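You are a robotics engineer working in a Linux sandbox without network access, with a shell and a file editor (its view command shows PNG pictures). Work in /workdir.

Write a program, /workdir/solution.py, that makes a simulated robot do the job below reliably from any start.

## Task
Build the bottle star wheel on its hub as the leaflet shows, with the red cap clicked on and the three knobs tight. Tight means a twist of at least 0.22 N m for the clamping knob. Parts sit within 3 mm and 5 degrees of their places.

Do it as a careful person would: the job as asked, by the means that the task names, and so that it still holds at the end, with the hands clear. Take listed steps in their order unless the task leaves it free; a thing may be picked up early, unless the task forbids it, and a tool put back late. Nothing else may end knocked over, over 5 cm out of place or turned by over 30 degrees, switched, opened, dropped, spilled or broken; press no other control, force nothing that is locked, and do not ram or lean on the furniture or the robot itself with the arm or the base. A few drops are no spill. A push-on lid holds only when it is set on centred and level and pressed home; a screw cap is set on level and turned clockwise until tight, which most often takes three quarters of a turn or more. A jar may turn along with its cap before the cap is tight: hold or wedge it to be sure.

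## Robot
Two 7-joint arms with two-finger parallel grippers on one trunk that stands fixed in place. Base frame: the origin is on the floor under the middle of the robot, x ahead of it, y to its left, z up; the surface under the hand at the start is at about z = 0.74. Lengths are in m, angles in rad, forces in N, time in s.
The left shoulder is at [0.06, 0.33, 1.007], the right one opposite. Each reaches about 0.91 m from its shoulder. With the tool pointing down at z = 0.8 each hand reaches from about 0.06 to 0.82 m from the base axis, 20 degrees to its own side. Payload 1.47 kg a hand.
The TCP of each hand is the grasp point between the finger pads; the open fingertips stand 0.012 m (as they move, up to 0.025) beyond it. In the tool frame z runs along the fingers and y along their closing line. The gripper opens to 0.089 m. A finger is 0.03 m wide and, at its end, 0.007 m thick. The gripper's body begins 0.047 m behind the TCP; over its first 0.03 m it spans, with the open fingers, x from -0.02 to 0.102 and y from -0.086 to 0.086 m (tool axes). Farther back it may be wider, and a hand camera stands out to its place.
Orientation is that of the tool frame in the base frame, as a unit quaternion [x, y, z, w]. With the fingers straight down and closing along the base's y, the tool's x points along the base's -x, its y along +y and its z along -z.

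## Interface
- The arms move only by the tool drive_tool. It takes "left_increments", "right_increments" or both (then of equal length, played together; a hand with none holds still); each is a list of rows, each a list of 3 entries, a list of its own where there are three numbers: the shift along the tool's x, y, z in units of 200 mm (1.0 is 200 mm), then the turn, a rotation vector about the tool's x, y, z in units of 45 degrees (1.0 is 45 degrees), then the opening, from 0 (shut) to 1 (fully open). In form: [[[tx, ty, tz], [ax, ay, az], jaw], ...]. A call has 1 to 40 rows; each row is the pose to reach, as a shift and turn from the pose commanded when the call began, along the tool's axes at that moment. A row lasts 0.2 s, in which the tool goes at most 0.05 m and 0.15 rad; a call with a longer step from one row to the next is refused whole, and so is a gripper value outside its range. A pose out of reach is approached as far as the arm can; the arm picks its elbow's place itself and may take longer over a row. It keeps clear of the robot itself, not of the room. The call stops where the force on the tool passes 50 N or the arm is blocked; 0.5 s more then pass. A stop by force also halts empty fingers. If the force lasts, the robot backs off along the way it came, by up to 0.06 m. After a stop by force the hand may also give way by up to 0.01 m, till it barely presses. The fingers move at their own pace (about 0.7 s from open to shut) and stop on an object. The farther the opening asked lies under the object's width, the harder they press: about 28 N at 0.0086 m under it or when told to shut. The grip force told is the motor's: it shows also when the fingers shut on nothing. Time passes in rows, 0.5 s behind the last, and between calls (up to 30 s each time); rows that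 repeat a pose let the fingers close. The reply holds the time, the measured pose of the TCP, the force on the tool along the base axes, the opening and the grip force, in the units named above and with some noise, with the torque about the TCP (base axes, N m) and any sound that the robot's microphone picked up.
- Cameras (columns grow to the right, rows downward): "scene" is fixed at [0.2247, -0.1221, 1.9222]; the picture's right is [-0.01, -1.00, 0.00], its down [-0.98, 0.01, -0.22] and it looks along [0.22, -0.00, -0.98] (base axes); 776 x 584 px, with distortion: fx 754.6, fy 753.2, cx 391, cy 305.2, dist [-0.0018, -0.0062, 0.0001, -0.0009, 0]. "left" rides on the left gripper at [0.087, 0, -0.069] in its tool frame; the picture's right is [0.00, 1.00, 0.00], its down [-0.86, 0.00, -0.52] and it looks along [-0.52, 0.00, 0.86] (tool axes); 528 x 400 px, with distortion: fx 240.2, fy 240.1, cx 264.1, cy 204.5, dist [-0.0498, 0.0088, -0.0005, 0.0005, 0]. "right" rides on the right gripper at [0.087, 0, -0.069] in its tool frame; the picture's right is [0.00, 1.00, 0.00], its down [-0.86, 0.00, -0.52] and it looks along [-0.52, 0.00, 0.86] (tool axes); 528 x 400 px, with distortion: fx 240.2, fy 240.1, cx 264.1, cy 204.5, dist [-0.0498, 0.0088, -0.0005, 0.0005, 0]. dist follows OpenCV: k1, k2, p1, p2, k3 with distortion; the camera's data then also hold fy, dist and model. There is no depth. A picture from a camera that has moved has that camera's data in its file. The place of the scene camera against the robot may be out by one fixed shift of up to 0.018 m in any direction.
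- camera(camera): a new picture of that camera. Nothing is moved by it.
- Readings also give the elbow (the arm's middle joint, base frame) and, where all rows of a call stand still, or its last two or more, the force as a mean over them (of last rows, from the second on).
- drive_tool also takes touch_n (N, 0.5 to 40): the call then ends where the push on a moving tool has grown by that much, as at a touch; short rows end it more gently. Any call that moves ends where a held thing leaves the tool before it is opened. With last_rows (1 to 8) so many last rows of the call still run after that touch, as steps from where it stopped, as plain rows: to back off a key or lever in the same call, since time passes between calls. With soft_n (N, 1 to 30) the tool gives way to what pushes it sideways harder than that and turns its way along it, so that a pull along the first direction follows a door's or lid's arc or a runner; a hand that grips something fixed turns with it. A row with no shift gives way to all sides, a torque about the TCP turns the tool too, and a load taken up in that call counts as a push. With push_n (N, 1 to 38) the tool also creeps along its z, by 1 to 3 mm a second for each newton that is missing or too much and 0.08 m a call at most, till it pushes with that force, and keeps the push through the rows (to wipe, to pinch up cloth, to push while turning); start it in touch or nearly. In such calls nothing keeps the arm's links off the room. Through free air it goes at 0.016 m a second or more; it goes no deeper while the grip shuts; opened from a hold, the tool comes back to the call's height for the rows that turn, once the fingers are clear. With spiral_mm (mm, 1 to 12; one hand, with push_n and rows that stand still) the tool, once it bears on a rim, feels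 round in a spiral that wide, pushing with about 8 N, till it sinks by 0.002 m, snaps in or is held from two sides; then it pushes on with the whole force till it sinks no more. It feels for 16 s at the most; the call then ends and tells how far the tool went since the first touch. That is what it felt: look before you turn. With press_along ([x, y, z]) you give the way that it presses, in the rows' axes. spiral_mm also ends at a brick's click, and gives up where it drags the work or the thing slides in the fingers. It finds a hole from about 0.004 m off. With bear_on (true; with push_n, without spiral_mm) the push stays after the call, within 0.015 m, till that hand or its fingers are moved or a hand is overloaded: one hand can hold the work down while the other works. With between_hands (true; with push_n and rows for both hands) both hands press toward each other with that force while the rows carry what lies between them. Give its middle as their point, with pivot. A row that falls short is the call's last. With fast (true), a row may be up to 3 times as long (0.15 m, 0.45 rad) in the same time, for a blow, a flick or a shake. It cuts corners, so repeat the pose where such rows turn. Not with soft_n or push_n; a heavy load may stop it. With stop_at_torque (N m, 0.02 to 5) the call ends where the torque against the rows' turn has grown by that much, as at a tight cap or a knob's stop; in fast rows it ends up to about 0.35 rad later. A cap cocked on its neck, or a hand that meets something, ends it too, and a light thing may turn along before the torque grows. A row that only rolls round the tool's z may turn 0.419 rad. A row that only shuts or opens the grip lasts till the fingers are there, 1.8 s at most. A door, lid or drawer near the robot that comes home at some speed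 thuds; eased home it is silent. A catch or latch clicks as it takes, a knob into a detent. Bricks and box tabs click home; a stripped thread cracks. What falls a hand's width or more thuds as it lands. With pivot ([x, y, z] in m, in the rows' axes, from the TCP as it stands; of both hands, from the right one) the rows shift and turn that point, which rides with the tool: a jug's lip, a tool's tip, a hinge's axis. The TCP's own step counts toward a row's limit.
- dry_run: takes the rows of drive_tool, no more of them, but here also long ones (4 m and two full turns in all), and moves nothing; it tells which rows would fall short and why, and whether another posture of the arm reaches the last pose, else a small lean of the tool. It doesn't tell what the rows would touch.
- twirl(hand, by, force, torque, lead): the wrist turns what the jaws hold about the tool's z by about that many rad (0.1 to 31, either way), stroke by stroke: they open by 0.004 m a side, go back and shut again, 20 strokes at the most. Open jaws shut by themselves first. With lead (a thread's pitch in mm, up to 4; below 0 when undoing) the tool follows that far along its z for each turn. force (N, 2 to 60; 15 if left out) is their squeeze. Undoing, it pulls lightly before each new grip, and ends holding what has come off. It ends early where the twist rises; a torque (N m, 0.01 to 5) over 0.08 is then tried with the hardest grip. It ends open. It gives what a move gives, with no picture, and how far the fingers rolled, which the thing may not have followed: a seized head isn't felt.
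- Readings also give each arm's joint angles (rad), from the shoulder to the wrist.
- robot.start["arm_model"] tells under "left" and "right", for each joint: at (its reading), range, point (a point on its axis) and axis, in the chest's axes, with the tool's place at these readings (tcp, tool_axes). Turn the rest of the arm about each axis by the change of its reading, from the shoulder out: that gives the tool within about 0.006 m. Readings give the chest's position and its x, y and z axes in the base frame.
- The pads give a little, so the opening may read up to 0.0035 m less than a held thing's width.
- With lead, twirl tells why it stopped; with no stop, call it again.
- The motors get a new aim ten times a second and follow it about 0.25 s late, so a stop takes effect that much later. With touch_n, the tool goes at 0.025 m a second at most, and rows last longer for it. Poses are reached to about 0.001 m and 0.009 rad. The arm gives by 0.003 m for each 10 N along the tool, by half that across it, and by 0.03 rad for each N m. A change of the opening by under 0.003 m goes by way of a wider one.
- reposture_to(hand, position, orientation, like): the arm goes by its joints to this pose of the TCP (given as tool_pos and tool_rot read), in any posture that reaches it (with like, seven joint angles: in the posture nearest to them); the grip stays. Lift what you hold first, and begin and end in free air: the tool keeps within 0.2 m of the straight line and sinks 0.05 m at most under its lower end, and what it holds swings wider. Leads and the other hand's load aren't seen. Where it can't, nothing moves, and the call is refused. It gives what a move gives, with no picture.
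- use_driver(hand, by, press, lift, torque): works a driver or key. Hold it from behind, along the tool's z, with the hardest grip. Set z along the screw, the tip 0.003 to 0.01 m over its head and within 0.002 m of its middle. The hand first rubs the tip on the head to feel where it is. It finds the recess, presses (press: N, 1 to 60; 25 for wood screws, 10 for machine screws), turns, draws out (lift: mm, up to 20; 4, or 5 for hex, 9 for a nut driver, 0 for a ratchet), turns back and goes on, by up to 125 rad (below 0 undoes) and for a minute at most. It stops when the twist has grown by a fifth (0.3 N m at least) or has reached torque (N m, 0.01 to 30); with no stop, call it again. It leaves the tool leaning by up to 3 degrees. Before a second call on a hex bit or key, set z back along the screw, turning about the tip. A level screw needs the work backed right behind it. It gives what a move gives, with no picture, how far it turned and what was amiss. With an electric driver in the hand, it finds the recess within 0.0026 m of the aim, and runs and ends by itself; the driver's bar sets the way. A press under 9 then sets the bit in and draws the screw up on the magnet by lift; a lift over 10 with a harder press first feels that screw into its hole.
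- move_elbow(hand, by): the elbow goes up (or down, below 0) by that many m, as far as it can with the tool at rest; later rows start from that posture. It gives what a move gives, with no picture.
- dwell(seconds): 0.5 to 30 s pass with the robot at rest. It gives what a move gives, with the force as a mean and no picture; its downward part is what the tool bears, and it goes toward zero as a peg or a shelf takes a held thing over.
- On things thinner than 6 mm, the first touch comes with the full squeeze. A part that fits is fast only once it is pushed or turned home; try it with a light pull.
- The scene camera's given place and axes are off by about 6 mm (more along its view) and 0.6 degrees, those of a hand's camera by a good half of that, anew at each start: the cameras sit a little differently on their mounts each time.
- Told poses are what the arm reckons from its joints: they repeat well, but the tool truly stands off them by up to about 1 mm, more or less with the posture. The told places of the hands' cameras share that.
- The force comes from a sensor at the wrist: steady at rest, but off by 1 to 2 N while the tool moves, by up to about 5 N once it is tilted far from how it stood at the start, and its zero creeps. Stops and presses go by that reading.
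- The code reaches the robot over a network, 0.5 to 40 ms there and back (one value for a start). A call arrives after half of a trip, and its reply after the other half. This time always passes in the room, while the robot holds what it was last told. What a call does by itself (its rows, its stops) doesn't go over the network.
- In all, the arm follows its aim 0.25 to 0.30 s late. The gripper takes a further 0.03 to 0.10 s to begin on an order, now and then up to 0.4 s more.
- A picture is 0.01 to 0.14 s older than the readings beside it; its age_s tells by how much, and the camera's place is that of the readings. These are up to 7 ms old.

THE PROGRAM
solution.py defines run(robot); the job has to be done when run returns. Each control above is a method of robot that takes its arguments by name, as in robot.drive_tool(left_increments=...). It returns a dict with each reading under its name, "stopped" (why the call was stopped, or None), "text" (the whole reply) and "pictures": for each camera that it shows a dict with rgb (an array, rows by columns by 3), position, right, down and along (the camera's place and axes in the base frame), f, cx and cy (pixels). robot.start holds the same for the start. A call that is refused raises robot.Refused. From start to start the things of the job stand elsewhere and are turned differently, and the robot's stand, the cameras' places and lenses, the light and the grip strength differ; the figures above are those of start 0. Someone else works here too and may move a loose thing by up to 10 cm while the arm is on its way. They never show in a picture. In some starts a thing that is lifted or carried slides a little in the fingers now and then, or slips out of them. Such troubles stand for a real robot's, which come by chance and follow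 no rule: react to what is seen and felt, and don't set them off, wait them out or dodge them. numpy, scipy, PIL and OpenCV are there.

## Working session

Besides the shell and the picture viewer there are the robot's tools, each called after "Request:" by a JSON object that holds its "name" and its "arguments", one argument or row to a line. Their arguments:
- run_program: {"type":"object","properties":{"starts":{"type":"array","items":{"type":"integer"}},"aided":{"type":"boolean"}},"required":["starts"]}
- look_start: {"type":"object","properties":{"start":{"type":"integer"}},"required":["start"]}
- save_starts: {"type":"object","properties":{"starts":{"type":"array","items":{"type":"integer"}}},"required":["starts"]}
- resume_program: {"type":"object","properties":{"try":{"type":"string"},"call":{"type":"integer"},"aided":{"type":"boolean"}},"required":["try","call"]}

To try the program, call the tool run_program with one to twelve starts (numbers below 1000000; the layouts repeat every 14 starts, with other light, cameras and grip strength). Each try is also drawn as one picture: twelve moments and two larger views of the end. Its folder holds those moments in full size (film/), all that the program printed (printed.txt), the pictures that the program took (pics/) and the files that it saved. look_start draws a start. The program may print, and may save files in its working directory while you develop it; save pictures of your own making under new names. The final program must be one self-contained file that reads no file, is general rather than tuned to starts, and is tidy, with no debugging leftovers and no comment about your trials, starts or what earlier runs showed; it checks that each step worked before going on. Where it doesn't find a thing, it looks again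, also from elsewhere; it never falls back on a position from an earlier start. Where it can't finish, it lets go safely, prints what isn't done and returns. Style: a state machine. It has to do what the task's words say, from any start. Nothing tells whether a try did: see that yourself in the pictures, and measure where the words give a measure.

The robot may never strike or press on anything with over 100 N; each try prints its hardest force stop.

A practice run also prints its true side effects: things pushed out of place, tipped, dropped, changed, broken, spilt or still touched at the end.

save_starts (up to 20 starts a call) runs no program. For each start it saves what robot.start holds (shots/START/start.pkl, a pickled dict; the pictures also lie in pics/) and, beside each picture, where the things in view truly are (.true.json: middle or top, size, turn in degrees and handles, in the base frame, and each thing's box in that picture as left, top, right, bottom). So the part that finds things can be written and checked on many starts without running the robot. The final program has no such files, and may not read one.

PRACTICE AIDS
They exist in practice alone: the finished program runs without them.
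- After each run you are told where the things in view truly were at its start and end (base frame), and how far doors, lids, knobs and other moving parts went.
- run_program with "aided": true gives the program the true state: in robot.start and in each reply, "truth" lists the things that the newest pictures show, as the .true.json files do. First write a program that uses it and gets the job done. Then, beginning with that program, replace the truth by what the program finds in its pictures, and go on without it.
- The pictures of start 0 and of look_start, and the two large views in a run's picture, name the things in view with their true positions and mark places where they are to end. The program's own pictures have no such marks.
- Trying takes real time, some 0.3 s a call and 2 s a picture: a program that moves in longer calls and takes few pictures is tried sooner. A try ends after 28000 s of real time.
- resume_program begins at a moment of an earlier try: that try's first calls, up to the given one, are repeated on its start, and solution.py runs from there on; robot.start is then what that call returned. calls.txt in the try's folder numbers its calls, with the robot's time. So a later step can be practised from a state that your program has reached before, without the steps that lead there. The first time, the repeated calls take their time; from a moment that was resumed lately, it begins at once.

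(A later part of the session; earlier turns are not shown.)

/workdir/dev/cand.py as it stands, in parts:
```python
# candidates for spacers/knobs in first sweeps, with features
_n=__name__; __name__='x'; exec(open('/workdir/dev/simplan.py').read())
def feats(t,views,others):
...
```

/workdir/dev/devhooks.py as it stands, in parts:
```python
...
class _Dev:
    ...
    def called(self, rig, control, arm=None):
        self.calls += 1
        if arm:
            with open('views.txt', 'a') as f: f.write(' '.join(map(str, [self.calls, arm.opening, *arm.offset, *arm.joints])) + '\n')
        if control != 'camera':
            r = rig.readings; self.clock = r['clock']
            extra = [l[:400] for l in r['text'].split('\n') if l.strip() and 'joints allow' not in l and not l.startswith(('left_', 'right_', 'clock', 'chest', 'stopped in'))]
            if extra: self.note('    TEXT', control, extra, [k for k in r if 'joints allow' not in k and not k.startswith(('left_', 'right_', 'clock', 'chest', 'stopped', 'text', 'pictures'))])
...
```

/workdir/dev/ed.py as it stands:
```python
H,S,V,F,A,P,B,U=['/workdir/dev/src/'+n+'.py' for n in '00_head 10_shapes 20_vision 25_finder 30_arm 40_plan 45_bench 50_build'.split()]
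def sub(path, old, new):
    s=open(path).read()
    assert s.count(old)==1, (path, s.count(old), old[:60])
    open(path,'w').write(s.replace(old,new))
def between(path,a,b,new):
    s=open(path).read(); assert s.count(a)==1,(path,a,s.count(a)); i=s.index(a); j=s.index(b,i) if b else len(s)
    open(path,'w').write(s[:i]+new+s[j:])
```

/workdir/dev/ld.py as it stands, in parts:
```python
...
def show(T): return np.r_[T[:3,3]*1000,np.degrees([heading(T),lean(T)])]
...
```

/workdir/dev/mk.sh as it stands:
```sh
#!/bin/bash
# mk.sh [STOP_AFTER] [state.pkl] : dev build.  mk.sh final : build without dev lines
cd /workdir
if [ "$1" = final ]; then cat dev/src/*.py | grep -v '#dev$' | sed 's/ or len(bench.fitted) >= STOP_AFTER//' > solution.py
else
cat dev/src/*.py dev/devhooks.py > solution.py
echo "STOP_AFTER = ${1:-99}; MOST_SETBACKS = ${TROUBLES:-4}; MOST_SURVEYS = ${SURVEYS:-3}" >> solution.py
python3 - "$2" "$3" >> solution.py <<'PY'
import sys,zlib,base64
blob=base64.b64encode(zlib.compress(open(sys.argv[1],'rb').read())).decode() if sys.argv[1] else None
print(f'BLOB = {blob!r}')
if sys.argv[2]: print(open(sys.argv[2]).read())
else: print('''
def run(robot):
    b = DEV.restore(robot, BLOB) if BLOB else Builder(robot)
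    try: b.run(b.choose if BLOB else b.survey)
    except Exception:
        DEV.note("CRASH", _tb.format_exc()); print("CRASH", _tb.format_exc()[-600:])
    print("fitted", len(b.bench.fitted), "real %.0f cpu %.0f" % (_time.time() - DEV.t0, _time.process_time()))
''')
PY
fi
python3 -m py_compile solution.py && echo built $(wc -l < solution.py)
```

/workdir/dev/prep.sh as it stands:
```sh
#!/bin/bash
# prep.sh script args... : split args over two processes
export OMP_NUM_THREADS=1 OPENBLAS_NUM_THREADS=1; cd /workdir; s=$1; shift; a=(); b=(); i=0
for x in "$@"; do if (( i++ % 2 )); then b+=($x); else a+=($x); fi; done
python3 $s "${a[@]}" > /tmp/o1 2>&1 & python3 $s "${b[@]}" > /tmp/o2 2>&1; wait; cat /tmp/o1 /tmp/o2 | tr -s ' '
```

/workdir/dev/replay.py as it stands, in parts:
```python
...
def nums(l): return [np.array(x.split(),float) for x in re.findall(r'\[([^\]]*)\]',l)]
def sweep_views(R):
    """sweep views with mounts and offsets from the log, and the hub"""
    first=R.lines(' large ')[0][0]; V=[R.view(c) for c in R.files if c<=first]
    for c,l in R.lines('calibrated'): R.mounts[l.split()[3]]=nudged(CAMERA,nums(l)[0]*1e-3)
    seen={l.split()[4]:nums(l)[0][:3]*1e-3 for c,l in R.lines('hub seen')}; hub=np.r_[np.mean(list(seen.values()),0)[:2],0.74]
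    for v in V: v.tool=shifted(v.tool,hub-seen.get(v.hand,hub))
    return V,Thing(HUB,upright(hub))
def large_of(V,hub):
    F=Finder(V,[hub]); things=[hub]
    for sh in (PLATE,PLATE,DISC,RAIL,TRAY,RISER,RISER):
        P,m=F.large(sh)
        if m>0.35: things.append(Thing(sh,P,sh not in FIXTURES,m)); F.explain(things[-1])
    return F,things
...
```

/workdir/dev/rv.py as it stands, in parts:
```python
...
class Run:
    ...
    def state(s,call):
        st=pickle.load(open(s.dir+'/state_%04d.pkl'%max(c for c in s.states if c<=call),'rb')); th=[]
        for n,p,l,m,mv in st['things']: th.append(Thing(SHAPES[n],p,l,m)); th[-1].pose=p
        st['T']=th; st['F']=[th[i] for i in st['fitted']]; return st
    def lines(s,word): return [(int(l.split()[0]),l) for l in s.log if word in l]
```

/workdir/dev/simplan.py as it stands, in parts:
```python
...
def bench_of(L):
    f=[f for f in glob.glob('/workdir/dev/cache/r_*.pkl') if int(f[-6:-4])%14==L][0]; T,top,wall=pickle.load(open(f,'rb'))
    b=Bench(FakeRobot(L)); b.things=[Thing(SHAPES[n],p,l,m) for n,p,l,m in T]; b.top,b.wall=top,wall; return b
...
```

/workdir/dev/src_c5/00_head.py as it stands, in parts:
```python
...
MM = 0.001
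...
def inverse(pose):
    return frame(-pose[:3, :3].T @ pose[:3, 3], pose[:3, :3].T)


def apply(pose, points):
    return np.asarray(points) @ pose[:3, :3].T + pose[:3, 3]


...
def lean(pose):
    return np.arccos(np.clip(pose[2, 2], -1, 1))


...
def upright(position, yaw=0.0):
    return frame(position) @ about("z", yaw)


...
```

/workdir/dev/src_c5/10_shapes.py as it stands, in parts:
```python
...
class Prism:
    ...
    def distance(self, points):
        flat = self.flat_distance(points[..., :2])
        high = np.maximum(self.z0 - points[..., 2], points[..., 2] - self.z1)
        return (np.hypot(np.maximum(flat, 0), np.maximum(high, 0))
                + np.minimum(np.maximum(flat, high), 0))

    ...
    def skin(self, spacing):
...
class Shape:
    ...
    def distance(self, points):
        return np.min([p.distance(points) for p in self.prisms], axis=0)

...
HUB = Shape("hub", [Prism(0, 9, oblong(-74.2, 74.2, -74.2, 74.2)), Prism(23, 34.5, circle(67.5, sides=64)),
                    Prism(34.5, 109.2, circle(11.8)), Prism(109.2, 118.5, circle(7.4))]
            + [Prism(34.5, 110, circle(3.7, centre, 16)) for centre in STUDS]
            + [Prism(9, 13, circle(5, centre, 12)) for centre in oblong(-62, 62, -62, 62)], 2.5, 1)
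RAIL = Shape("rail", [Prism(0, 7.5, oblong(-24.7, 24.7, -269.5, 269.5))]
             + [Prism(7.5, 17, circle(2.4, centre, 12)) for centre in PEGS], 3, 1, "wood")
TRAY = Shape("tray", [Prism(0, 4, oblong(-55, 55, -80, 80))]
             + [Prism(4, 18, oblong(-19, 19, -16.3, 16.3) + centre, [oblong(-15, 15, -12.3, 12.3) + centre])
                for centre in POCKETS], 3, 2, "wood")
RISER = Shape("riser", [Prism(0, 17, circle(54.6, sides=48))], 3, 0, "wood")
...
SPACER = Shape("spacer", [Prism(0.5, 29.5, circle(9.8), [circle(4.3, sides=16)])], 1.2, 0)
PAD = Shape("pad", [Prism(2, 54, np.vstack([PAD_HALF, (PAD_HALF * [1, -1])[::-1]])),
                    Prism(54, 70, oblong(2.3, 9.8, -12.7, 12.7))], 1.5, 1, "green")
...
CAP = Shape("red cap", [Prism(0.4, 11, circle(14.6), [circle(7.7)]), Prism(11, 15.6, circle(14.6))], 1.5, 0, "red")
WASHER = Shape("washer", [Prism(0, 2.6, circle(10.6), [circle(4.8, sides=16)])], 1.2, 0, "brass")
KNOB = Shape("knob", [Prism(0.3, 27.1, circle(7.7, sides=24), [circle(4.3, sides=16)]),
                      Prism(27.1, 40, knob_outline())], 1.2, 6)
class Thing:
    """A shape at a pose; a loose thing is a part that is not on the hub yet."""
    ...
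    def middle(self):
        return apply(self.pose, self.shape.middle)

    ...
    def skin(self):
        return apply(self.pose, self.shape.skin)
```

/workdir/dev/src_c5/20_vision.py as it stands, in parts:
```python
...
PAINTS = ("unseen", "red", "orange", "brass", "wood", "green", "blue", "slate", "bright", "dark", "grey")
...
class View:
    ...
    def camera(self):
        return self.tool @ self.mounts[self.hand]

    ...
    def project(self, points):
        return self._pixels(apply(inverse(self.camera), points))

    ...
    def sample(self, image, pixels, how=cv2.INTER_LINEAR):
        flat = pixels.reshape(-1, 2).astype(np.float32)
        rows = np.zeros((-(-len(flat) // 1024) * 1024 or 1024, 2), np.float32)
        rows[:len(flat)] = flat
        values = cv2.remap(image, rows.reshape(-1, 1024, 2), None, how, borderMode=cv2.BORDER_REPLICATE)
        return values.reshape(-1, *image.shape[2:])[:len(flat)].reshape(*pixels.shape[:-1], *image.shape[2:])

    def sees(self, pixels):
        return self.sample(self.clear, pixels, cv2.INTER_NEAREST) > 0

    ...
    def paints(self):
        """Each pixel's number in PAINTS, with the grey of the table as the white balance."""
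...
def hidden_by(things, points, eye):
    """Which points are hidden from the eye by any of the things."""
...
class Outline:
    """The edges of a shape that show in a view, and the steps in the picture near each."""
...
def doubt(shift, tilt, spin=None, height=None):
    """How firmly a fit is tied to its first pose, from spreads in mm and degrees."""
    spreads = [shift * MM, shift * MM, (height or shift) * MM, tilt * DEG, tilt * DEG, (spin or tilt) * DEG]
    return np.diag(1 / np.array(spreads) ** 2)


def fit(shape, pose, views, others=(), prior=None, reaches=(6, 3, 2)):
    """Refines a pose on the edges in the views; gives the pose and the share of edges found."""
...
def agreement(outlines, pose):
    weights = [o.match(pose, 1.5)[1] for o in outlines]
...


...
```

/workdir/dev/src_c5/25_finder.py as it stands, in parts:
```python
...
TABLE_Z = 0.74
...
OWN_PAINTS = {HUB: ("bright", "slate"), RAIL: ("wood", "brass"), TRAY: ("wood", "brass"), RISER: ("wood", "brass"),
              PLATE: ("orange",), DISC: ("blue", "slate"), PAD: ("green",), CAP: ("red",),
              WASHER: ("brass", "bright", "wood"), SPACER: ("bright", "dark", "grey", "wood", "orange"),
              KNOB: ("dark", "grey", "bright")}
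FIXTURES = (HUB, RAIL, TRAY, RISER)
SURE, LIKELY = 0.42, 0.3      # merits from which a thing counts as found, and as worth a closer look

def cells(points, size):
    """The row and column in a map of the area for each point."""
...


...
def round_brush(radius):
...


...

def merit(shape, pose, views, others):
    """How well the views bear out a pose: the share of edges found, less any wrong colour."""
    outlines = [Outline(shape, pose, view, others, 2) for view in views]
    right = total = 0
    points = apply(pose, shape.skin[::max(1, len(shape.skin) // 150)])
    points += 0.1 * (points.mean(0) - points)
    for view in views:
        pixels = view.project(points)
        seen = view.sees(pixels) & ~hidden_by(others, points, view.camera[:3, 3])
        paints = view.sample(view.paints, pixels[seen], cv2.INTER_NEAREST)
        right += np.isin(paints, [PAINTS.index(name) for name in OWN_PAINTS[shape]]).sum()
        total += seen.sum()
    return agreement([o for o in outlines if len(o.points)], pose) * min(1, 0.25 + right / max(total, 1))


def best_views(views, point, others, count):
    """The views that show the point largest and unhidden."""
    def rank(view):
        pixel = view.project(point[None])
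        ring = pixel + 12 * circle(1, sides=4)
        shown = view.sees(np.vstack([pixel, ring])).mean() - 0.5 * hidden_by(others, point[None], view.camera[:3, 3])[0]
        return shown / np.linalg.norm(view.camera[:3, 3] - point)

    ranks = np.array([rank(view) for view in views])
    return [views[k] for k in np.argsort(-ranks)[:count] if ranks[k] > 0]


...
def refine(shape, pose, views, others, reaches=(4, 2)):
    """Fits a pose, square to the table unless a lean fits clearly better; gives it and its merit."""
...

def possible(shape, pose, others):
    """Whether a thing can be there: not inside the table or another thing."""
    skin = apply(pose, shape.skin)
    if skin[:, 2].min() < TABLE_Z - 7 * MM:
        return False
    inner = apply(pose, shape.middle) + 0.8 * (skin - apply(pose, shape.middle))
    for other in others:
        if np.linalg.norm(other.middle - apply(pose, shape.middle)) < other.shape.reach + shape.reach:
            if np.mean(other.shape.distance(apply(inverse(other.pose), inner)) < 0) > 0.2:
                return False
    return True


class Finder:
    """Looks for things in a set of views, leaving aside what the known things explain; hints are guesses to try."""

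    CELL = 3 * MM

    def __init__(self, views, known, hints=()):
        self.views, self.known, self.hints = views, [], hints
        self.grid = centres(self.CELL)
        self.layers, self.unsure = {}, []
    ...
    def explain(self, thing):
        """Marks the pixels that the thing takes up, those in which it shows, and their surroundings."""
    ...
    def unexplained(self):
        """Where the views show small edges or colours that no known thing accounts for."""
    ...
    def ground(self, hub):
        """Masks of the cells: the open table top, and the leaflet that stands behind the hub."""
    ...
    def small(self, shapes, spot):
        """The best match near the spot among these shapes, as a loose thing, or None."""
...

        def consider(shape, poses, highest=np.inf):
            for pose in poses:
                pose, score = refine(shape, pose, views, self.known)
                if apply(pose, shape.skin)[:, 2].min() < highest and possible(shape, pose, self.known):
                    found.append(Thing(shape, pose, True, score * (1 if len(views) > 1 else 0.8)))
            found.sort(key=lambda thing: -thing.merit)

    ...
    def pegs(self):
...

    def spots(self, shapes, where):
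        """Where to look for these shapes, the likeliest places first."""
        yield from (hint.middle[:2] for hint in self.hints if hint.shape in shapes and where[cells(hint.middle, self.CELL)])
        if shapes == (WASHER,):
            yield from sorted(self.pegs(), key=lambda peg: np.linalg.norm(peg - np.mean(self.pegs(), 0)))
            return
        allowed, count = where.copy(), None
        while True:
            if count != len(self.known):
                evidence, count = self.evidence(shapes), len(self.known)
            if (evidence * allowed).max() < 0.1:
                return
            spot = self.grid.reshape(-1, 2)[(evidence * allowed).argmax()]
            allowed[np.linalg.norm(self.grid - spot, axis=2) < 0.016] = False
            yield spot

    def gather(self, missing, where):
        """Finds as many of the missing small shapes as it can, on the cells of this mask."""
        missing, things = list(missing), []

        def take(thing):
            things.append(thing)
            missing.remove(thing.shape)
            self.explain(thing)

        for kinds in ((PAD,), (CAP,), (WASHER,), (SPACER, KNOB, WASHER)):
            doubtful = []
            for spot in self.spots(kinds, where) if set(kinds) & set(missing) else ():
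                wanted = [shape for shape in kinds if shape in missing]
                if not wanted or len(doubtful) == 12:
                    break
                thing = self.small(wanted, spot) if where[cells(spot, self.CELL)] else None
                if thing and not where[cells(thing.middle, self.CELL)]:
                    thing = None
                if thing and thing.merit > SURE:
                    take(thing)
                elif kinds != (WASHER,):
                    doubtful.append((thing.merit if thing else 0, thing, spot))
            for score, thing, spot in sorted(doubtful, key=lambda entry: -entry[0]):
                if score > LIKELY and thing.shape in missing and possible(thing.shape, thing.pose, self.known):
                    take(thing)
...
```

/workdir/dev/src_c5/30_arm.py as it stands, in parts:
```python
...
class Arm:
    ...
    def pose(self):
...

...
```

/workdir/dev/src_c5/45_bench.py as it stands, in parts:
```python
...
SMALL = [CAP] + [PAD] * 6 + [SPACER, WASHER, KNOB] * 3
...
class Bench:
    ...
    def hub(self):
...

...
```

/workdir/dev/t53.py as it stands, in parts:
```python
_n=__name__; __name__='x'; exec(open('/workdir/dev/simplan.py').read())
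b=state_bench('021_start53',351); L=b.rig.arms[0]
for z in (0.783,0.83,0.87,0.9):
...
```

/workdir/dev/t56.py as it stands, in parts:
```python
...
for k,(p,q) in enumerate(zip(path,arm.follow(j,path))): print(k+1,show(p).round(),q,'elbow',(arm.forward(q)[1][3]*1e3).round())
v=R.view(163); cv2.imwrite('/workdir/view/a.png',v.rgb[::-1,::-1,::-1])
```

```bash
cd /workdir; cat > dev/t_tell.py <<'EOF'
_n=__name__; __name__='x'; exec(open('/workdir/dev/simplan.py').read())
def shares(shape,pose,views,others):
    points = apply(pose, shape.skin[::max(1, len(shape.skin) // 150)]); points += 0.1 * (points.mean(0) - points); c=np.zeros(len(PAINTS))
    for view in views:
        pixels = view.project(points); seen = view.sees(pixels) & ~hidden_by(others, points, view.camera[:3, 3])
        c+=np.bincount(view.sample(view.paints, pixels[seen], cv2.INTER_NEAREST).ravel(),minlength=len(PAINTS))
    return c/max(c.sum(),1)
res={}
for name in sys.argv[1:]:
    R=Run(name)
    for c,l in R.lines('PLAN'):
        w=l.split()[4]
        if w not in('spacer','knob'): continue
        st=R.state(c); R.mounts.update(st['mounts']); p=nums(l)[0][:3]*1e-3
        t=min((t for t in st['T'] if t.shape.name==w),key=lambda t:np.linalg.norm(t.pose[:3,3]-p)); oth=[o for o in st['T'] if o is not t]
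        cs=[k for k in R.files if k>c][:2]
        if len(cs)<2 or cs[1]-c>10: continue
        V=[R.view(k) for k in cs]; P,_=fit(t.shape,t.pose,V,oth,doubt(3,.7,5),(8,4,2)); m=merit(t.shape,P,V[1:],oth)
        s=shares(t.shape,P,V[1:],oth); res.setdefault((w,'lying' if lean(P)>.5 else 'up'),[]).append((m,s[PAINTS.index('bright')],s[PAINTS.index('dark')]))
        ck=[k for k,ll in R.lines('CHECK spacer') if c<k<c+30][:1]
        if w=='spacer' and 'seat' in l and ck and ck[0] in R.files:
            g=nums(l)[1]; v=R.view(ck[0]); P=upright(g[:3]*1e-3); s=shares(SPACER,P,[v],oth); res.setdefault((w,'seat'),[]).append((merit(SPACER,P,[v],oth),s[PAINTS.index('bright')],s[PAINTS.index('dark')]))
for k,a in res.items(): print(k,len(a)); print(np.percentile(a,[0,5,25,50,100],axis=0).T)
EOF
dev/prep.sh dev/t_tell.py $(cd runs; ls -d 020_* 021_*)
```

```text
('spacer', 'up') 28
[[0. 0.47 0.54 0.58 0.74]
 [0. 0.33 0.37 0.39 0.46]
 [0. 0.02 0.04 0.07 0.38]]
('spacer', 'seat') 19
[[0.29 0.31 0.36 0.45 0.58]
 [0.01 0.1 0.26 0.3 0.56]
 [0. 0. 0. 0. 0. ]]
('knob', 'up') 12
[[0.43 0.48 0.56 0.58 0.67]
 [0. 0. 0. 0. 0. ]
 [0.15 0.21 0.3 0.34 0.9 ]]
('knob', 'lying') 7
[[0.42 0.44 0.5 0.53 0.69]
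 [0.02 0.04 0.12 0.22 0.3 ]
 [0.11 0.14 0.23 0.3 0.63]]
('spacer', 'lying') 2
[[0.52 0.53 0.58 0.63 0.73]
 [0.66 0.66 0.68 0.71 0.77]
 [0. 0. 0.01 0.03 0.06]]
('spacer', 'up') 31
[[0.45 0.47 0.52 0.56 0.75]
 [0.26 0.32 0.37 0.39 0.52]
 [0. 0. 0.04 0.07 0.41]]
('knob', 'up') 15
[[0.46 0.47 0.54 0.59 0.69]
 [0. 0. 0. 0. 0.08]
 [0.1 0.21 0.31 0.37 0.7 ]]
('spacer', 'seat') 20
[[0.34 0.38 0.41 0.45 0.66]
 [0. 0.01 0.27 0.31 0.4 ]
 [0. 0. 0. 0. 0. ]]
('knob', 'lying') 10
[[0.39 0.39 0.43 0.46 0.52]
 [0.02 0.02 0.02 0.18 0.34]
 [0.25 0.27 0.29 0.35 0.73]]
('spacer', 'lying') 7
[[0.59 0.6 0.61 0.63 0.74]
 [0.64 0.64 0.65 0.69 0.73]
 [0. 0. 0. 0.02 0.03]]
```

```bash
cd /workdir; cat > /tmp/e.py <<'EOF'
exec(open('/workdir/dev/ed.py').read())
sub(F,'''FIXTURES = (HUB, RAIL, TRAY, RISER)
''','''TELLTALES = {SPACER: ("bright", (0.05, 0.2, 0.82, 0.92)), KNOB: ("dark", (0.02, 0.07, 1, 2))}
FIXTURES = (HUB, RAIL, TRAY, RISER)
''')
between(F,'def merit(','def best_views(','''def share_of(paints, shape, pose, views, others):
    """How much of a shape shows in these paints."""
    right = total = 0
    points = apply(pose, shape.skin[::max(1, len(shape.skin) // 150)])
    points += 0.1 * (points.mean(0) - points)
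    for view in views:
        pixels = view.project(points)
        seen = view.sees(pixels) & ~hidden_by(others, points, view.camera[:3, 3])
        right += np.isin(view.sample(view.paints, pixels[seen], cv2.INTER_NEAREST), list(map(PAINTS.index, paints))).sum()
        total += seen.sum()
    return right / max(total, 1)


def merit(shape, pose, views, others):
    """How well the views bear out a pose: the share of edges found, less any wrong colour."""
    outlines = [Outline(shape, pose, view, others, 2) for view in views]
    colour = min(1, 0.25 + share_of(OWN_PAINTS[shape], shape, pose, views, others))
    return agreement([o for o in outlines if len(o.points)], pose) * colour


def credit(shape, pose, views, others):
    """A factor on the merit of a colourless part: a spacer glints in places, and a knob has dark sides."""
    if shape not in TELLTALES:
        return 1
    paint, bounds = TELLTALES[shape]
    return np.interp(share_of([paint], shape, pose, views, others), bounds, (0.6, 1, 1, 0.6))


''')
between(F,'def possible(','class Finder:','''def possible(shape, pose, others):
    """Whether a thing can be there: not inside the table or another thing, nor round another thing."""
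    def inside(one, other):
        inner = one.middle + 0.8 * (one.skin - one.middle)
        return np.mean(other.shape.distance(apply(inverse(other.pose), inner)) < 0) > 0.2

    thing = Thing(shape, pose)
    near = [other for other in others if np.linalg.norm(other.middle - thing.middle) < other.shape.reach + shape.reach]
    return thing.skin[:, 2].min() > TABLE_Z - 7 * MM and not any(inside(thing, other) or inside(other, thing) for other in near)


''')
sub(F,'''        def consider(shape, poses, highest=np.inf):
            for pose in poses:
                pose, score = refine(shape, pose, views, self.known)
                if apply(pose, shape.skin)[:, 2].min() < highest and possible(shape, pose, self.known):
                    found.append(Thing(shape, pose, True, score * (1 if len(views) > 1 else 0.8)))
''','''        def consider(shape, poses, highest=None):
            for pose in poses:
                pose, score = refine(shape, pose, views, self.known)
                if highest:
                    score *= credit(shape, pose, views, self.known) * (apply(pose, shape.skin)[:, 2].min() < highest)
                if score and possible(shape, pose, self.known):
                    found.append(Thing(shape, pose, True, score * (1 if len(views) > 1 else 0.8)))
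''')
between(F,'    def spots(',None,'''    def spots(self, shapes, where):
        """Where to look and for which of these shapes, the likeliest places first."""
        yield from ((hint.middle[:2], [hint.shape]) for hint in self.hints if hint.shape in shapes)
        if shapes == (WASHER,):
            yield from ((peg, [WASHER]) for peg in sorted(self.pegs(), key=lambda peg: np.linalg.norm(peg - np.mean(self.pegs(), 0))))
            return
        allowed, count, misses = where.copy(), None, 0
        while misses < 12:
            if count != len(self.known):
                evidence, count = self.evidence(shapes), len(self.known)
            if (evidence * allowed).max() < 0.1:
                return
            spot = self.grid.reshape(-1, 2)[(evidence * allowed).argmax()]
            allowed[np.linalg.norm(self.grid - spot, axis=2) < 0.016] = False
            yield spot, shapes
            misses += count == len(self.known)

    def gather(self, missing, where):
        """Finds as many of the missing small shapes as it can, on the cells of this mask."""
        missing, things = list(missing), []

        def take(thing):
            things.append(thing)
            missing.remove(thing.shape)
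            self.explain(thing)

        for kinds in ((PAD,), (CAP,), (WASHER,), (SPACER, KNOB, WASHER)):
            doubtful = []
            for spot, shapes in self.spots(kinds, where) if set(kinds) & set(missing) else ():
                wanted = [shape for shape in shapes if shape in missing]
                thing = self.small(wanted, spot) if wanted and where[cells(spot, self.CELL)] else None
                if thing and where[cells(thing.middle, self.CELL)]:
                    if thing.merit > SURE:
                        take(thing)
                    elif kinds != (WASHER,):
                        doubtful.append((thing, spot))
                if not set(kinds) & set(missing):
                    break
            for thing, spot in sorted(doubtful, key=lambda entry: -entry[0].merit):
                if thing.merit > LIKELY and thing.shape in missing and possible(thing.shape, thing.pose, self.known):
                    take(thing)
                elif set(kinds) & set(missing):
                    self.unsure.append(spot)
        return things
''')
EOF
python3 /tmp/e.py; cat > dev/t_ev.py <<'EOF'
_n=__name__; __name__='x'; exec(open('/workdir/dev/simplan.py').read())
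R=Run('021_start53'); V,hub=sweep_views(R); F,things=large_of(V,hub); top,wall=F.ground(hub.middle); where=cv2.dilate(np.uint8(top),round_brush(4))>0
F.gather([s for s in SMALL if s not in (KNOB,)],where)
p=np.array([.259,-.25,.765]); ev=F.evidence((SPACER,KNOB)); print('ev',ev[cells(p,F.CELL)], 'where',where[cells(p,F.CELL)], np.sort(ev[where])[-1])
t=F.small([SPACER,KNOB],p[:2]); print(t and (t.shape.name,show(t.pose),t.merit))
U=F.unexplained(); ims=[]
for v in best_views(V,p,[],5):
    c=v.project(p).round().astype(int); k=V.index(v); sl=np.s_[max(c[1]-50,0):c[1]+50,max(c[0]-50,0):c[0]+50]
    a=np.zeros((100,100,3),np.uint8); b=a.copy(); x=v.rgb[sl]; a[:x.shape[0],:x.shape[1]]=x; b[:x.shape[0],:x.shape[1]]=np.dstack([U[k][sl]*255,F.plain[k][sl]*150,F.taken[k][sl]*150])
    ims.append(np.vstack([a,b]))
cv2.imwrite('/workdir/view/a.png',cv2.resize(np.hstack(ims)[...,::-1],None,fx=2,fy=2))
EOF
python3 dev/t_ev.py
```

```text
ev 0.2183800230085748 where True 0.5831382844132973
('knob', array([ 258.01, -248.9 ,  747.97,    0.98,    0.02]), np.float64(0.6246274517212546))
```

View /workdir/view/a.png

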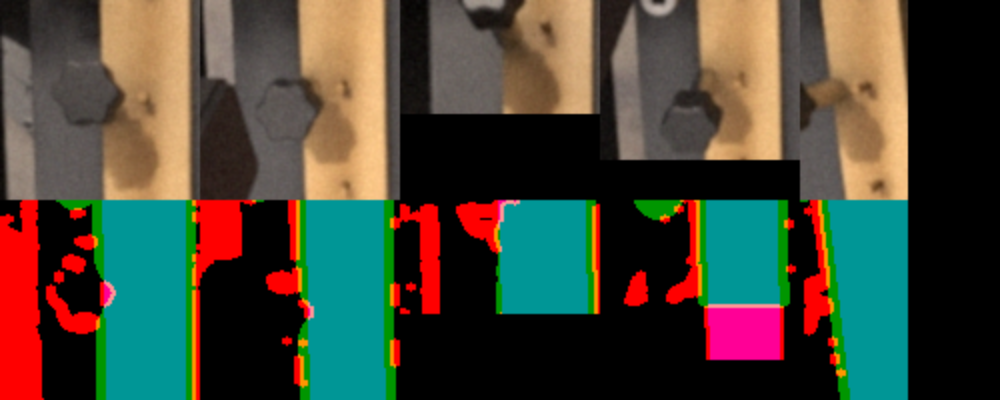

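```bash
cd /workdir; sed -i 's/        while misses < 12:/        while misses < 40:/' dev/src/25_finder.py; cat > dev/t_all.py <<'EOF'
# replay first sweeps; compare with the cached layout
_n=__name__; __name__='x'; exec(open('/workdir/dev/simplan.py').read())
for name in sys.argv[1:]:
    R=Run(name); V,hub=sweep_views(R); t0=time.time(); F,things=large_of(V,hub); top,wall=F.ground(hub.middle)
    got=F.gather(SMALL,cv2.dilate(np.uint8(top),round_brush(4))>0); truth=[t for t in bench_of(R.start%14).things if t.shape in SMALL]
    bad=[g for g in got if not any(x.shape is g.shape and np.linalg.norm(x.middle-g.middle)<0.012 for x in truth)]
    print(name,'L',R.start%14,len(got),'%.0fs'%(time.time()-t0),'min merit %.2f'%min(g.merit for g in got),'BAD',[(g.shape.name,(g.middle*1e3).round(),round(g.merit,2)) for g in bad],flush=True)
EOF
timeout 570 dev/prep.sh dev/t_all.py 021_start53 019_start39 019_start40 020_start54 019_start28 021_start56 021_start63 019_start35 021_start51 021_start55 021_start68 020_start52
```

```text
021_start53 L 11 16 59s min merit 0.46 BAD []
019_start40 L 12 16 56s min merit 0.44 BAD []
019_start28 L 0 16 75s min merit 0.41 BAD []
021_start63 L 7 16 39s min merit 0.53 BAD []
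021_start51 L 9 16 28s min merit 0.61 BAD []
021_start68 L 12 16 25s min merit 0.50 BAD []
019_start39 L 11 16 31s min merit 0.43 BAD []
020_start54 L 12 16 45s min merit 0.44 BAD []
021_start56 L 0 16 39s min merit 0.47 BAD [('pad', array([333., 142., 756.]), np.float64(0.47))]
019_start35 L 7 16 36s min merit 0.48 BAD []
021_start55 L 13 16 39s min merit 0.52 BAD []
020_start52 L 10 16 28s min merit 0.45 BAD []
```

```bash
cd /workdir; grep -E 'pad' runs/021_start56/log.txt | grep -v -E 'gripped|inserted' | cut -c1-170 | awk '$1<160 || ($1>440 && $1<760)' | grep -v 'KNOWN' | head -70
```

```text
104 159 small pad [533.9 349. 738.9 39.6 0. ] 0.703
104 159 small pad [ 378.6 333.8 739.5 -128.6 0. ] 0.682
104 159 small pad [333. 177. 755.6 0.3 90. ] 0.478
104 159 small pad [411.9 122.1 739.3 61.2 0. ] 0.748
104 159 small pad [ 662. -117.2 739.3 -179.4 0.1] 0.711
104 159 small pad [293.6 261.4 739.3 25. 0. ] 0.754
104 159 examine pad [333. 177. 755.6 0.3 90. ] 0.478
114 210 recheck pad [412. 122.3 739.7 61.2 0.1] [0.05 0.24 0.4 ] 0.748 0.704
114 210 small pad [338.4 104.7 747.8 -10. 62.3] 0.776
446 805 PLAN right pad [411.5 122. 740.3 61.1 0. ] -> [ 590.2 -115.1 775.5 30. 0. ] seat w 7.5 droop 0 tool [414.5 127.3 822.5 151.1 180. ] tilt 0.00371
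465 835   CHECK pad [ -0.42 -0.01 1.11 -20.55 2.35 35.99] 0.704
465 835 PLAN right pad [294. 261.5 739.4 25.3 0. ] -> [529.6 -80.2 775.5 90. 0. ] seat w 7.5 droop 0 tool [299.5 264.1 821.7 115.3 180. ] tilt -0.00167
482 859   CHECK pad [ -0.12 -0.85 0.65 -18.99 -15.77 12.1 ] 0.663
482 859 PLAN left pad [534.1 349.2 739.2 39.5 0. ] -> [ 469.1 -115.2 775.5 150. 0. ] seat w 7.5 droop 0 tool [538.7 353. 821.5 129.5 180. ] tilt -0.0127
506 902   CHECK pad [ 0.67 -0.77 1.34 7.6 -30.13 34.6 ] 0.687
506 902 PLAN left pad [ 378.8 334. 739.4 -128.9 0. ] -> [ 469.1 -185.1 775.5 -150. 0. ] seat w 7.5 droop 0 tool [374.9 329.3 821.7 -38.9 180. ] tilt 0.0129
527 930   CHECK pad [ 0.69 -0.06 0.99 15.27 -5.93 16.54] 0.661
527 930 PLAN left pad [338.1 104.6 748.8 -9.8 62.1] -> [444. 22. 740. -44.7 0. ] table w 20.3 droop 0 tool [331.1 128.1 781.4 75.3 156.4] tilt -14.8
544 956 PLAN right pad [442.5 24. 739.9 -45.5 0.4] -> [ 529.7 -220. 775.5 -90. 0. ] seat w 7.5 droop 0 tool [446.6 19.1 822.1 44.5 179.6] tilt 0.341
568 992   CHECK pad [ 0.56 0.78 1.13 19.37 7.83 33.98] 0.611
568 992 TROUBLE there is no way to fit a pad 
632 1069 small pad [ 681. -275.1 749.7 -89.2 90. ] 0.588
632 1069 examine pad [ 681. -275.1 749.7 -89.2 90. ] 0.588
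640 1114 small pad [ 680.1 -274.6 751.1 85.5 90. ] 0.734
668 1169 recheck pad [ 679.9 -274.6 750.7 -91.9 90. ] [-0.17 0.02 -0.44] 0.734 0.582
668 1169 PLAN right pad [ 679.9 -274.6 750.7 -91.9 90. ] -> [ 675. -390.9 749.8 148.5 90. ] table w 15.8 droop 0 tool [ 682.1 -274.7 774.5 -4.9 150. ] tilt 30
693 1223 small pad [ 674.2 -391.3 749.5 -4.8 90. ] 0.682
693 1223 PLAN right pad [ 674.2 -391.3 749.5 -4.8 90. ] -> [ 678. -356. 740. 85.1 0. ] table w 15.8 droop 0 tool [ 678. -340.5 777.3 85.1 150. ] tilt -30
710 1251 PLAN right pad [ 677.6 -356.4 740. 85.2 0.1] -> [ 590.2 -185. 775.5 -30. 0. ] seat w 7.5 droop 0 tool [ 678. -350.5 822.3 -4.8 179.9] tilt 0.0893
731 1281   CHECK pad [ -0.81 -0.13 0.43 16.21 10.88 -38.17] 0.667
```

```bash
cd /workdir; grep -h TEXT runs/021_start63/log.txt | cut -c1-220 | sed 's/^[0-9]* [0-9]* *//' | sed 's/[0-9.]\+/N/g' | sort | uniq -c | sort -rn | head -8; sed -i "s/'joints allow' not in l and not l.startswith/'joints allow' not in l and 'stops so far' not in l and not l.startswith/" dev/devhooks.py; TROUBLES=5 SURVEYS=4 dev/mk.sh
```

```text
      9 TEXT twirl ['fingers rolled: N', 'strokes: N'] ['fingers rolled', 'strokes']
      3 TEXT twirl ['fingers rolled: N', 'strokes: N', 'stopped: the twist at the wrist rose to the torque asked for'] ['fingers rolled', 'strokes']
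      1 TEXT drive_tool ['heard: snap'] ['heard']
built 2332
```

Request:
{"name": "run_program", "arguments": {
  "starts": [70,79,81,83,82,71,74]
}}

```text
start 70: the program ran to its end; ended at 1709 s after 739 calls; force stops 0; side effects: none; picture: runs/025_start70/film.png
truly, at the start (base frame, m): star plate middle [0.575, 0.12, 0.764], turned -82.0 degrees; star plate middle [0.563, -0.515, 0.759], turned 3.0 degrees; pocket pad middle [0.294, 0.261, 0.775], turned 25.0 degrees; pocket pad middle [0.412, 0.122, 0.775], turned 61.0 degrees; pocket pad middle [0.662, -0.117, 0.775], turned -179.0 degrees; pocket pad middle [0.379, 0.334, 0.775], turned -129.0 degrees; pocket pad middle [0.534, 0.349, 0.775], turned 40.0 degrees; pocket pad middle [0.338, 0.136, 0.764], turned -10.0 degrees; spacer middle [0.412, -0.121, 0.755], turned 177.0 degrees; brass washer middle [0.33, -0.067, 0.759], turned -90.0 degrees; spacer middle [0.433, -0.279, 0.755], turned 146.0 degrees; brass washer middle [0.33, -0.12, 0.759], turned -90.0 degrees; spacer middle [0.42, -0.042, 0.755], turned -51.0 degrees; brass washer middle [0.33, -0.173, 0.759], turned -90.0 degrees; clamp disc middle [0.407, -0.549, 0.75], turned -76.0 degrees; clamping knob middle [0.638, -0.048, 0.76], turned -178.0 degrees
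truly, at the end (base frame, m): star plate middle [0.53, -0.15, 0.781], turned -90.0 degrees; star plate middle [0.53, -0.15, 0.823], turned -90.0 degrees; pocket pad middle [0.53, -0.22, 0.81], turned -90.0 degrees; clamping knob middle [0.572, -0.15, 0.858], turned 152.0 degrees; clamping knob middle [0.509, -0.114, 0.858], turned 89.0 degrees; clamping knob middle [0.509, -0.186, 0.858], turned -34.0 degrees
The star wheel is built.
fitted 19 real 1898 cpu 129

start 79: the program ran to its end; ended at 1512 s after 651 calls; force stops 0; side effects: none; picture: runs/025_start79/film.png
truly, at the start (base frame, m): star plate middle [0.552, 0.387, 0.757], turned -178.0 degrees; star plate middle [0.531, -0.268, 0.764], turned -176.0 degrees; pocket pad middle [0.396, 0.558, 0.775], turned -145.0 degrees; pocket pad middle [0.417, 0.049, 0.775], turned 45.0 degrees; pocket pad middle [0.293, 0.296, 0.775], turned -46.0 degrees; pocket pad middle [0.408, 0.172, 0.775], turned 43.0 degrees; pocket pad middle [0.288, 0.367, 0.775], turned 55.0 degrees; pocket pad middle [0.492, 0.207, 0.775], turned -120.0 degrees; spacer middle [0.574, 0.153, 0.755], turned 147.0 degrees; brass washer middle [0.33, 0.083, 0.759], turned -90.0 degrees; spacer middle [0.341, 0.479, 0.755], turned 139.0 degrees; brass washer middle [0.33, 0.03, 0.759], turned -90.0 degrees; spacer middle [0.281, 0.176, 0.755], turned 135.0 degrees; brass washer middle [0.33, -0.023, 0.759], turned -90.0 degrees; clamp disc middle [0.334, -0.397, 0.75], turned -177.0 degrees; clamping knob middle [0.424, -0.057, 0.76], turned 115.0 degrees
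truly, at the end (base frame, m): star plate middle [0.53, 0.0, 0.823], turned 150.0 degrees; star plate middle [0.53, 0.0, 0.781], turned -150.0 degrees; pocket pad middle [0.531, -0.07, 0.81], turned -90.0 degrees; pocket pad middle [0.47, 0.035, 0.81], turned 150.0 degrees; pocket pad middle [0.47, -0.035, 0.81], turned -150.0 degrees; pocket pad middle [0.531, 0.07, 0.81], turned 90.0 degrees; pocket pad middle [0.591, -0.035, 0.81], turned -30.0 degrees; pocket pad middle [0.591, 0.035, 0.81], turned 30.0 degrees; brass washer middle [0.509, -0.036, 0.836], turned -89.0 degrees; brass washer middle [0.509, 0.037, 0.836], turned -97.0 degrees; brass washer middle [0.572, 0.001, 0.836], turned -94.0 degrees; clamp disc middle [0.53, 0.0, 0.839], turned -150.0 degrees; clamping knob middle [0.509, 0.037, 0.858], turned 87.0 degrees; clamping knob middle [0.509, -0.036, 0.858], turned -95.0 degrees; clamping knob middle [0.572, 0.0, 0.858], turned 31.0 degrees; shaft cap middle [0.53, 0.0, 0.858], turned 35.0 degrees
Setback: the star plate is not where it was.
The star wheel is built.
fitted 19 real 1690 cpu 88

start 81: the program ran to its end; ended at 1520 s after 675 calls; force stops 0; side effects: none; picture: runs/025_start81/film.png
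truly, at the start (base frame, m): star plate middle [0.483, 0.165, 0.764], turned -4.0 degrees; star plate middle [0.503, -0.281, 0.762], turned 102.0 degrees; pocket pad middle [0.338, 0.392, 0.775], turned 97.0 degrees; pocket pad middle [0.223, 0.206, 0.775], turned -175.0 degrees; pocket pad middle [0.432, 0.017, 0.775], turned -27.0 degrees; pocket pad middle [0.26, 0.414, 0.775], turned 177.0 degrees; pocket pad middle [0.34, 0.169, 0.775], turned -50.0 degrees; pocket pad middle [0.466, 0.375, 0.775], turned -10.0 degrees; spacer middle [0.26, 0.05, 0.763], turned 9.0 degrees; brass washer middle [0.28, -0.017, 0.759], turned -90.0 degrees; spacer middle [0.229, 0.28, 0.755], turned 133.0 degrees; brass washer middle [0.28, -0.07, 0.759], turned -90.0 degrees; spacer middle [0.239, -0.181, 0.755], turned -120.0 degrees; brass washer middle [0.28, -0.123, 0.759], turned -90.0 degrees; clamp disc middle [0.406, -0.559, 0.75], turned -98.0 degrees; clamping knob middle [0.336, 0.116, 0.76], turned 171.0 degrees
truly, at the end (base frame, m): star plate middle [0.48, -0.1, 0.823], turned -30.0 degrees; star plate middle [0.48, -0.1, 0.781], turned 90.0 degrees; pocket pad middle [0.48, -0.17, 0.81], turned -90.0 degrees; pocket pad middle [0.419, -0.136, 0.81], turned -150.0 degrees; pocket pad middle [0.54, -0.065, 0.81], turned 31.0 degrees; pocket pad middle [0.54, -0.136, 0.81], turned -30.0 degrees; pocket pad middle [0.479, -0.03, 0.81], turned 91.0 degrees; pocket pad middle [0.419, -0.065, 0.81], turned 150.0 degrees; brass washer middle [0.459, -0.136, 0.836], turned -96.0 degrees; brass washer middle [0.459, -0.064, 0.836], turned -92.0 degrees; brass washer middle [0.522, -0.1, 0.836], turned -90.0 degrees; clamp disc middle [0.48, -0.1, 0.839], turned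 -90.0 degrees; clamping knob middle [0.459, -0.064, 0.858], turned 145.0 degrees; clamping knob middle [0.522, -0.1, 0.858], turned -149.0 degrees; clamping knob middle [0.459, -0.136, 0.858], turned -96.0 degrees; shaft cap middle [0.48, -0.1, 0.858], turned -18.0 degrees
The star wheel is built.
fitted 19 real 1739 cpu 99

start 83: the program ran to its end; ended at 1572 s after 706 calls; force stops 0; side effects: none; picture: runs/025_start83/film.png
truly, at the start (base frame, m): star plate middle [0.625, 0.07, 0.764], turned -82.0 degrees; star plate middle [0.535, -0.608, 0.75], turned -148.0 degrees; pocket pad middle [0.391, 0.329, 0.775], turned 66.0 degrees; pocket pad middle [0.458, -0.02, 0.775], turned 26.0 degrees; pocket pad middle [0.598, 0.23, 0.775], turned 10.0 degrees; pocket pad middle [0.468, 0.043, 0.775], turned 43.0 degrees; pocket pad middle [0.324, 0.14, 0.75], turned -21.0 degrees; pocket pad middle [0.523, 0.364, 0.775], turned -41.0 degrees; spacer middle [0.414, 0.129, 0.759], turned -97.0 degrees; brass washer middle [0.38, -0.117, 0.759], turned -90.0 degrees; spacer middle [0.685, -0.221, 0.755], turned -114.0 degrees; brass washer middle [0.38, -0.17, 0.759], turned -90.0 degrees; spacer middle [0.61, -0.323, 0.755], turned 42.0 degrees; brass washer middle [0.38, -0.223, 0.759], turned -90.0 degrees; clamp disc middle [0.446, -0.556, 0.75], turned -66.0 degrees; clamping knob middle [0.537, -0.378, 0.76], turned 14.0 degrees
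truly, at the end (base frame, m): star plate middle [0.58, -0.2, 0.781], turned -150.0 degrees; star plate middle [0.58, -0.199, 0.823], turned -90.0 degrees; pocket pad middle [0.58, -0.269, 0.81], turned -90.0 degrees; pocket pad middle [0.641, -0.165, 0.81], turned 30.0 degrees; pocket pad middle [0.581, -0.129, 0.81], turned 90.0 degrees; pocket pad middle [0.641, -0.234, 0.81], turned -30.0 degrees; brass washer middle [0.559, -0.236, 0.836], turned -51.0 degrees; brass washer middle [0.559, -0.164, 0.836], turned -82.0 degrees; spacer middle [0.559, -0.163, 0.802], turned 24.0 degrees; brass washer middle [0.622, -0.2, 0.836], turned -104.0 degrees; clamp disc middle [0.58, -0.199, 0.839], turned -90.0 degrees; clamping knob middle [0.559, -0.236, 0.858], turned -38.0 degrees; clamping knob middle [0.622, -0.2, 0.858], turned -32.0 degrees; clamping knob middle [0.559, -0.164, 0.858], turned 25.0 degrees; shaft cap middle [0.58, -0.2, 0.858], turned -131.0 degrees
The star wheel is built.
fitted 19 real 1758 cpu 101

start 82: the program ran to its end; ended at 1698 s after 775 calls; force stops 0; side effects: none; picture: runs/025_start82/film.png
truly, at the start (base frame, m): star plate middle [0.675, 0.12, 0.764], turned -82.0 degrees; star plate middle [0.68, -0.531, 0.757], turned 143.0 degrees; pocket pad middle [0.728, 0.273, 0.775], turned -11.0 degrees; pocket pad middle [0.512, -0.07, 0.775], turned 75.0 degrees; pocket pad middle [0.502, -0.131, 0.775], turned 149.0 degrees; pocket pad middle [0.424, 0.333, 0.775], turned -62.0 degrees; pocket pad middle [0.499, 0.002, 0.775], turned -160.0 degrees; pocket pad middle [0.758, -0.093, 0.775], turned 68.0 degrees; spacer middle [0.663, 0.276, 0.755], turned 90.0 degrees; brass washer middle [0.43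, -0.067, 0.759], turned -90.0 degrees; spacer middle [0.477, -0.023, 0.749], turned -87.0 degrees; brass washer middle [0.43, -0.12, 0.759], turned -90.0 degrees; spacer middle [0.655, 0.33, 0.755], turned 45.0 degrees; brass washer middle [0.43, -0.173, 0.759], turned -90.0 degrees; clamp disc middle [0.49, -0.584, 0.75], turned 71.0 degrees; clamping knob middle [0.506, 0.096, 0.76], turned -96.0 degrees
truly, at the end (base frame, m): star plate middle [0.63, -0.149, 0.781], turned -90.0 degrees; star plate middle [0.63, -0.15, 0.823], turned 150.0 degrees; pocket pad middle [0.631, -0.22, 0.81], turned -90.0 degrees; pocket pad middle [0.63, -0.08, 0.81], turned 89.0 degrees; pocket pad middle [0.569, -0.115, 0.81], turned 149.0 degrees; pocket pad middle [0.691, -0.184, 0.81], turned -30.0 degrees; pocket pad middle [0.569, -0.185, 0.81], turned -150.0 degrees; pocket pad middle [0.69, -0.114, 0.81], turned 30.0 degrees; brass washer middle [0.609, -0.186, 0.836], turned -98.0 degrees; spacer middle [0.609, -0.186, 0.802], turned -3.0 degrees; brass washer middle [0.609, -0.114, 0.836], turned -96.0 degrees; brass washer middle [0.672, -0.149, 0.836], turned -90.0 degrees; clamp disc middle [0.63, -0.15, 0.839], turned 90.0 degrees; clamping knob middle [0.609, -0.113, 0.858], turned -154.0 degrees; clamping knob middle [0.609, -0.186, 0.858], turned -32.0 degrees; clamping knob middle [0.672, -0.15, 0.858], turned 152.0 degrees
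The star wheel is built.
fitted 19 real 1894 cpu 117

start 71: the program ran to its end; ended at 1536 s after 691 calls; force stops 0; side effects: none; picture: runs/025_start71/film.png
truly, at the start (base frame, m): star plate middle [0.575, 0.02, 0.764], turned -82.0 degrees; star plate middle [0.542, -0.529, 0.764], turned -46.0 degrees; pocket pad middle [0.498, 0.167, 0.775], turned -73.0 degrees; pocket pad middle [0.289, 0.141, 0.775], turned -51.0 degrees; pocket pad middle [0.506, 0.237, 0.775], turned 55.0 degrees; pocket pad middle [0.427, 0.241, 0.775], turned 1.0 degrees; pocket pad middle [0.382, 0.011, 0.75], turned 3.0 degrees; pocket pad middle [0.372, 0.329, 0.775], turned -5.0 degrees; spacer middle [0.419, -0.097, 0.755], turned 15.0 degrees; brass washer middle [0.33, -0.167, 0.759], turned -90.0 degrees; spacer middle [0.383, 0.091, 0.759], turned -2.0 degrees; brass washer middle [0.33, -0.22, 0.759], turned -90.0 degrees; spacer middle [0.544, -0.141, 0.755], turned 161.0 degrees; brass washer middle [0.33, -0.273, 0.759], turned -90.0 degrees; clamp disc middle [0.474, -0.637, 0.75], turned -120.0 degrees; clamping knob middle [0.408, -0.182, 0.76], turned -34.0 degrees
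truly, at the end (base frame, m): star plate middle [0.53, -0.25, 0.781], turned -90.0 degrees; star plate middle [0.53, -0.249, 0.823], turned -30.0 degrees; pocket pad middle [0.53, -0.179, 0.81], turned 90.0 degrees; pocket pad middle [0.469, -0.215, 0.81], turned 150.0 degrees; pocket pad middle [0.591, -0.284, 0.81], turned -30.0 degrees; brass washer middle [0.51, -0.287, 0.836], turned -111.0 degrees; brass washer middle [0.509, -0.213, 0.836], turned -90.0 degrees; clamp disc middle [0.53, -0.25, 0.839], turned -90.0 degrees; clamping knob middle [0.572, -0.25, 0.858], turned -91.0 degrees; clamping knob middle [0.509, -0.213, 0.858], turned -155.0 degrees; clamping knob middle [0.509, -0.286, 0.858], turned 141.0 degrees; shaft cap middle [0.53, -0.25, 0.858], turned -165.0 degrees
Setback: the knob was held up or lost on its way.
The star wheel is built.
fitted 19 real 1728 cpu 101

start 74: the program ran to its end; ended at 1463 s after 655 calls; force stops 0; side effects: none; picture: runs/025_start74/film.png
truly, at the start (base frame, m): star plate middle [0.575, 0.12, 0.764], turned -82.0 degrees; star plate middle [0.554, -0.357, 0.762], turned 156.0 degrees; pocket pad middle [0.539, 0.294, 0.775], turned -9.0 degrees; pocket pad middle [0.276, 0.056, 0.775], turned -72.0 degrees; pocket pad middle [0.295, 0.195, 0.775], turned -23.0 degrees; pocket pad middle [0.473, 0.351, 0.775], turned 63.0 degrees; pocket pad middle [0.443, -0.033, 0.775], turned -78.0 degrees; pocket pad middle [0.391, -0.154, 0.775], turned -161.0 degrees; spacer middle [0.545, -0.034, 0.755], turned -157.0 degrees; brass washer middle [0.33, -0.067, 0.759], turned -90.0 degrees; spacer middle [0.351, 0.083, 0.763], turned -115.0 degrees; brass washer middle [0.33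, -0.12, 0.759], turned -90.0 degrees; spacer middle [0.402, 0.073, 0.755], turned -63.0 degrees; brass washer middle [0.33, -0.173, 0.759], turned -90.0 degrees; clamp disc middle [0.378, -0.633, 0.75], turned -176.0 degrees; clamping knob middle [0.433, -0.09, 0.76], turned 153.0 degrees
truly, at the end (base frame, m): star plate middle [0.53, -0.15, 0.781], turned 150.0 degrees; pocket pad middle [0.591, -0.185, 0.81], turned -29.0 degrees; brass washer middle [0.509, -0.186, 0.836], turned -36.0 degrees; clamping knob middle [0.509, -0.114, 0.858], turned 148.0 degrees; clamping knob middle [0.572, -0.15, 0.858], turned -29.0 degrees
The star wheel is built.
fitted 19 real 1664 cpu 91
```

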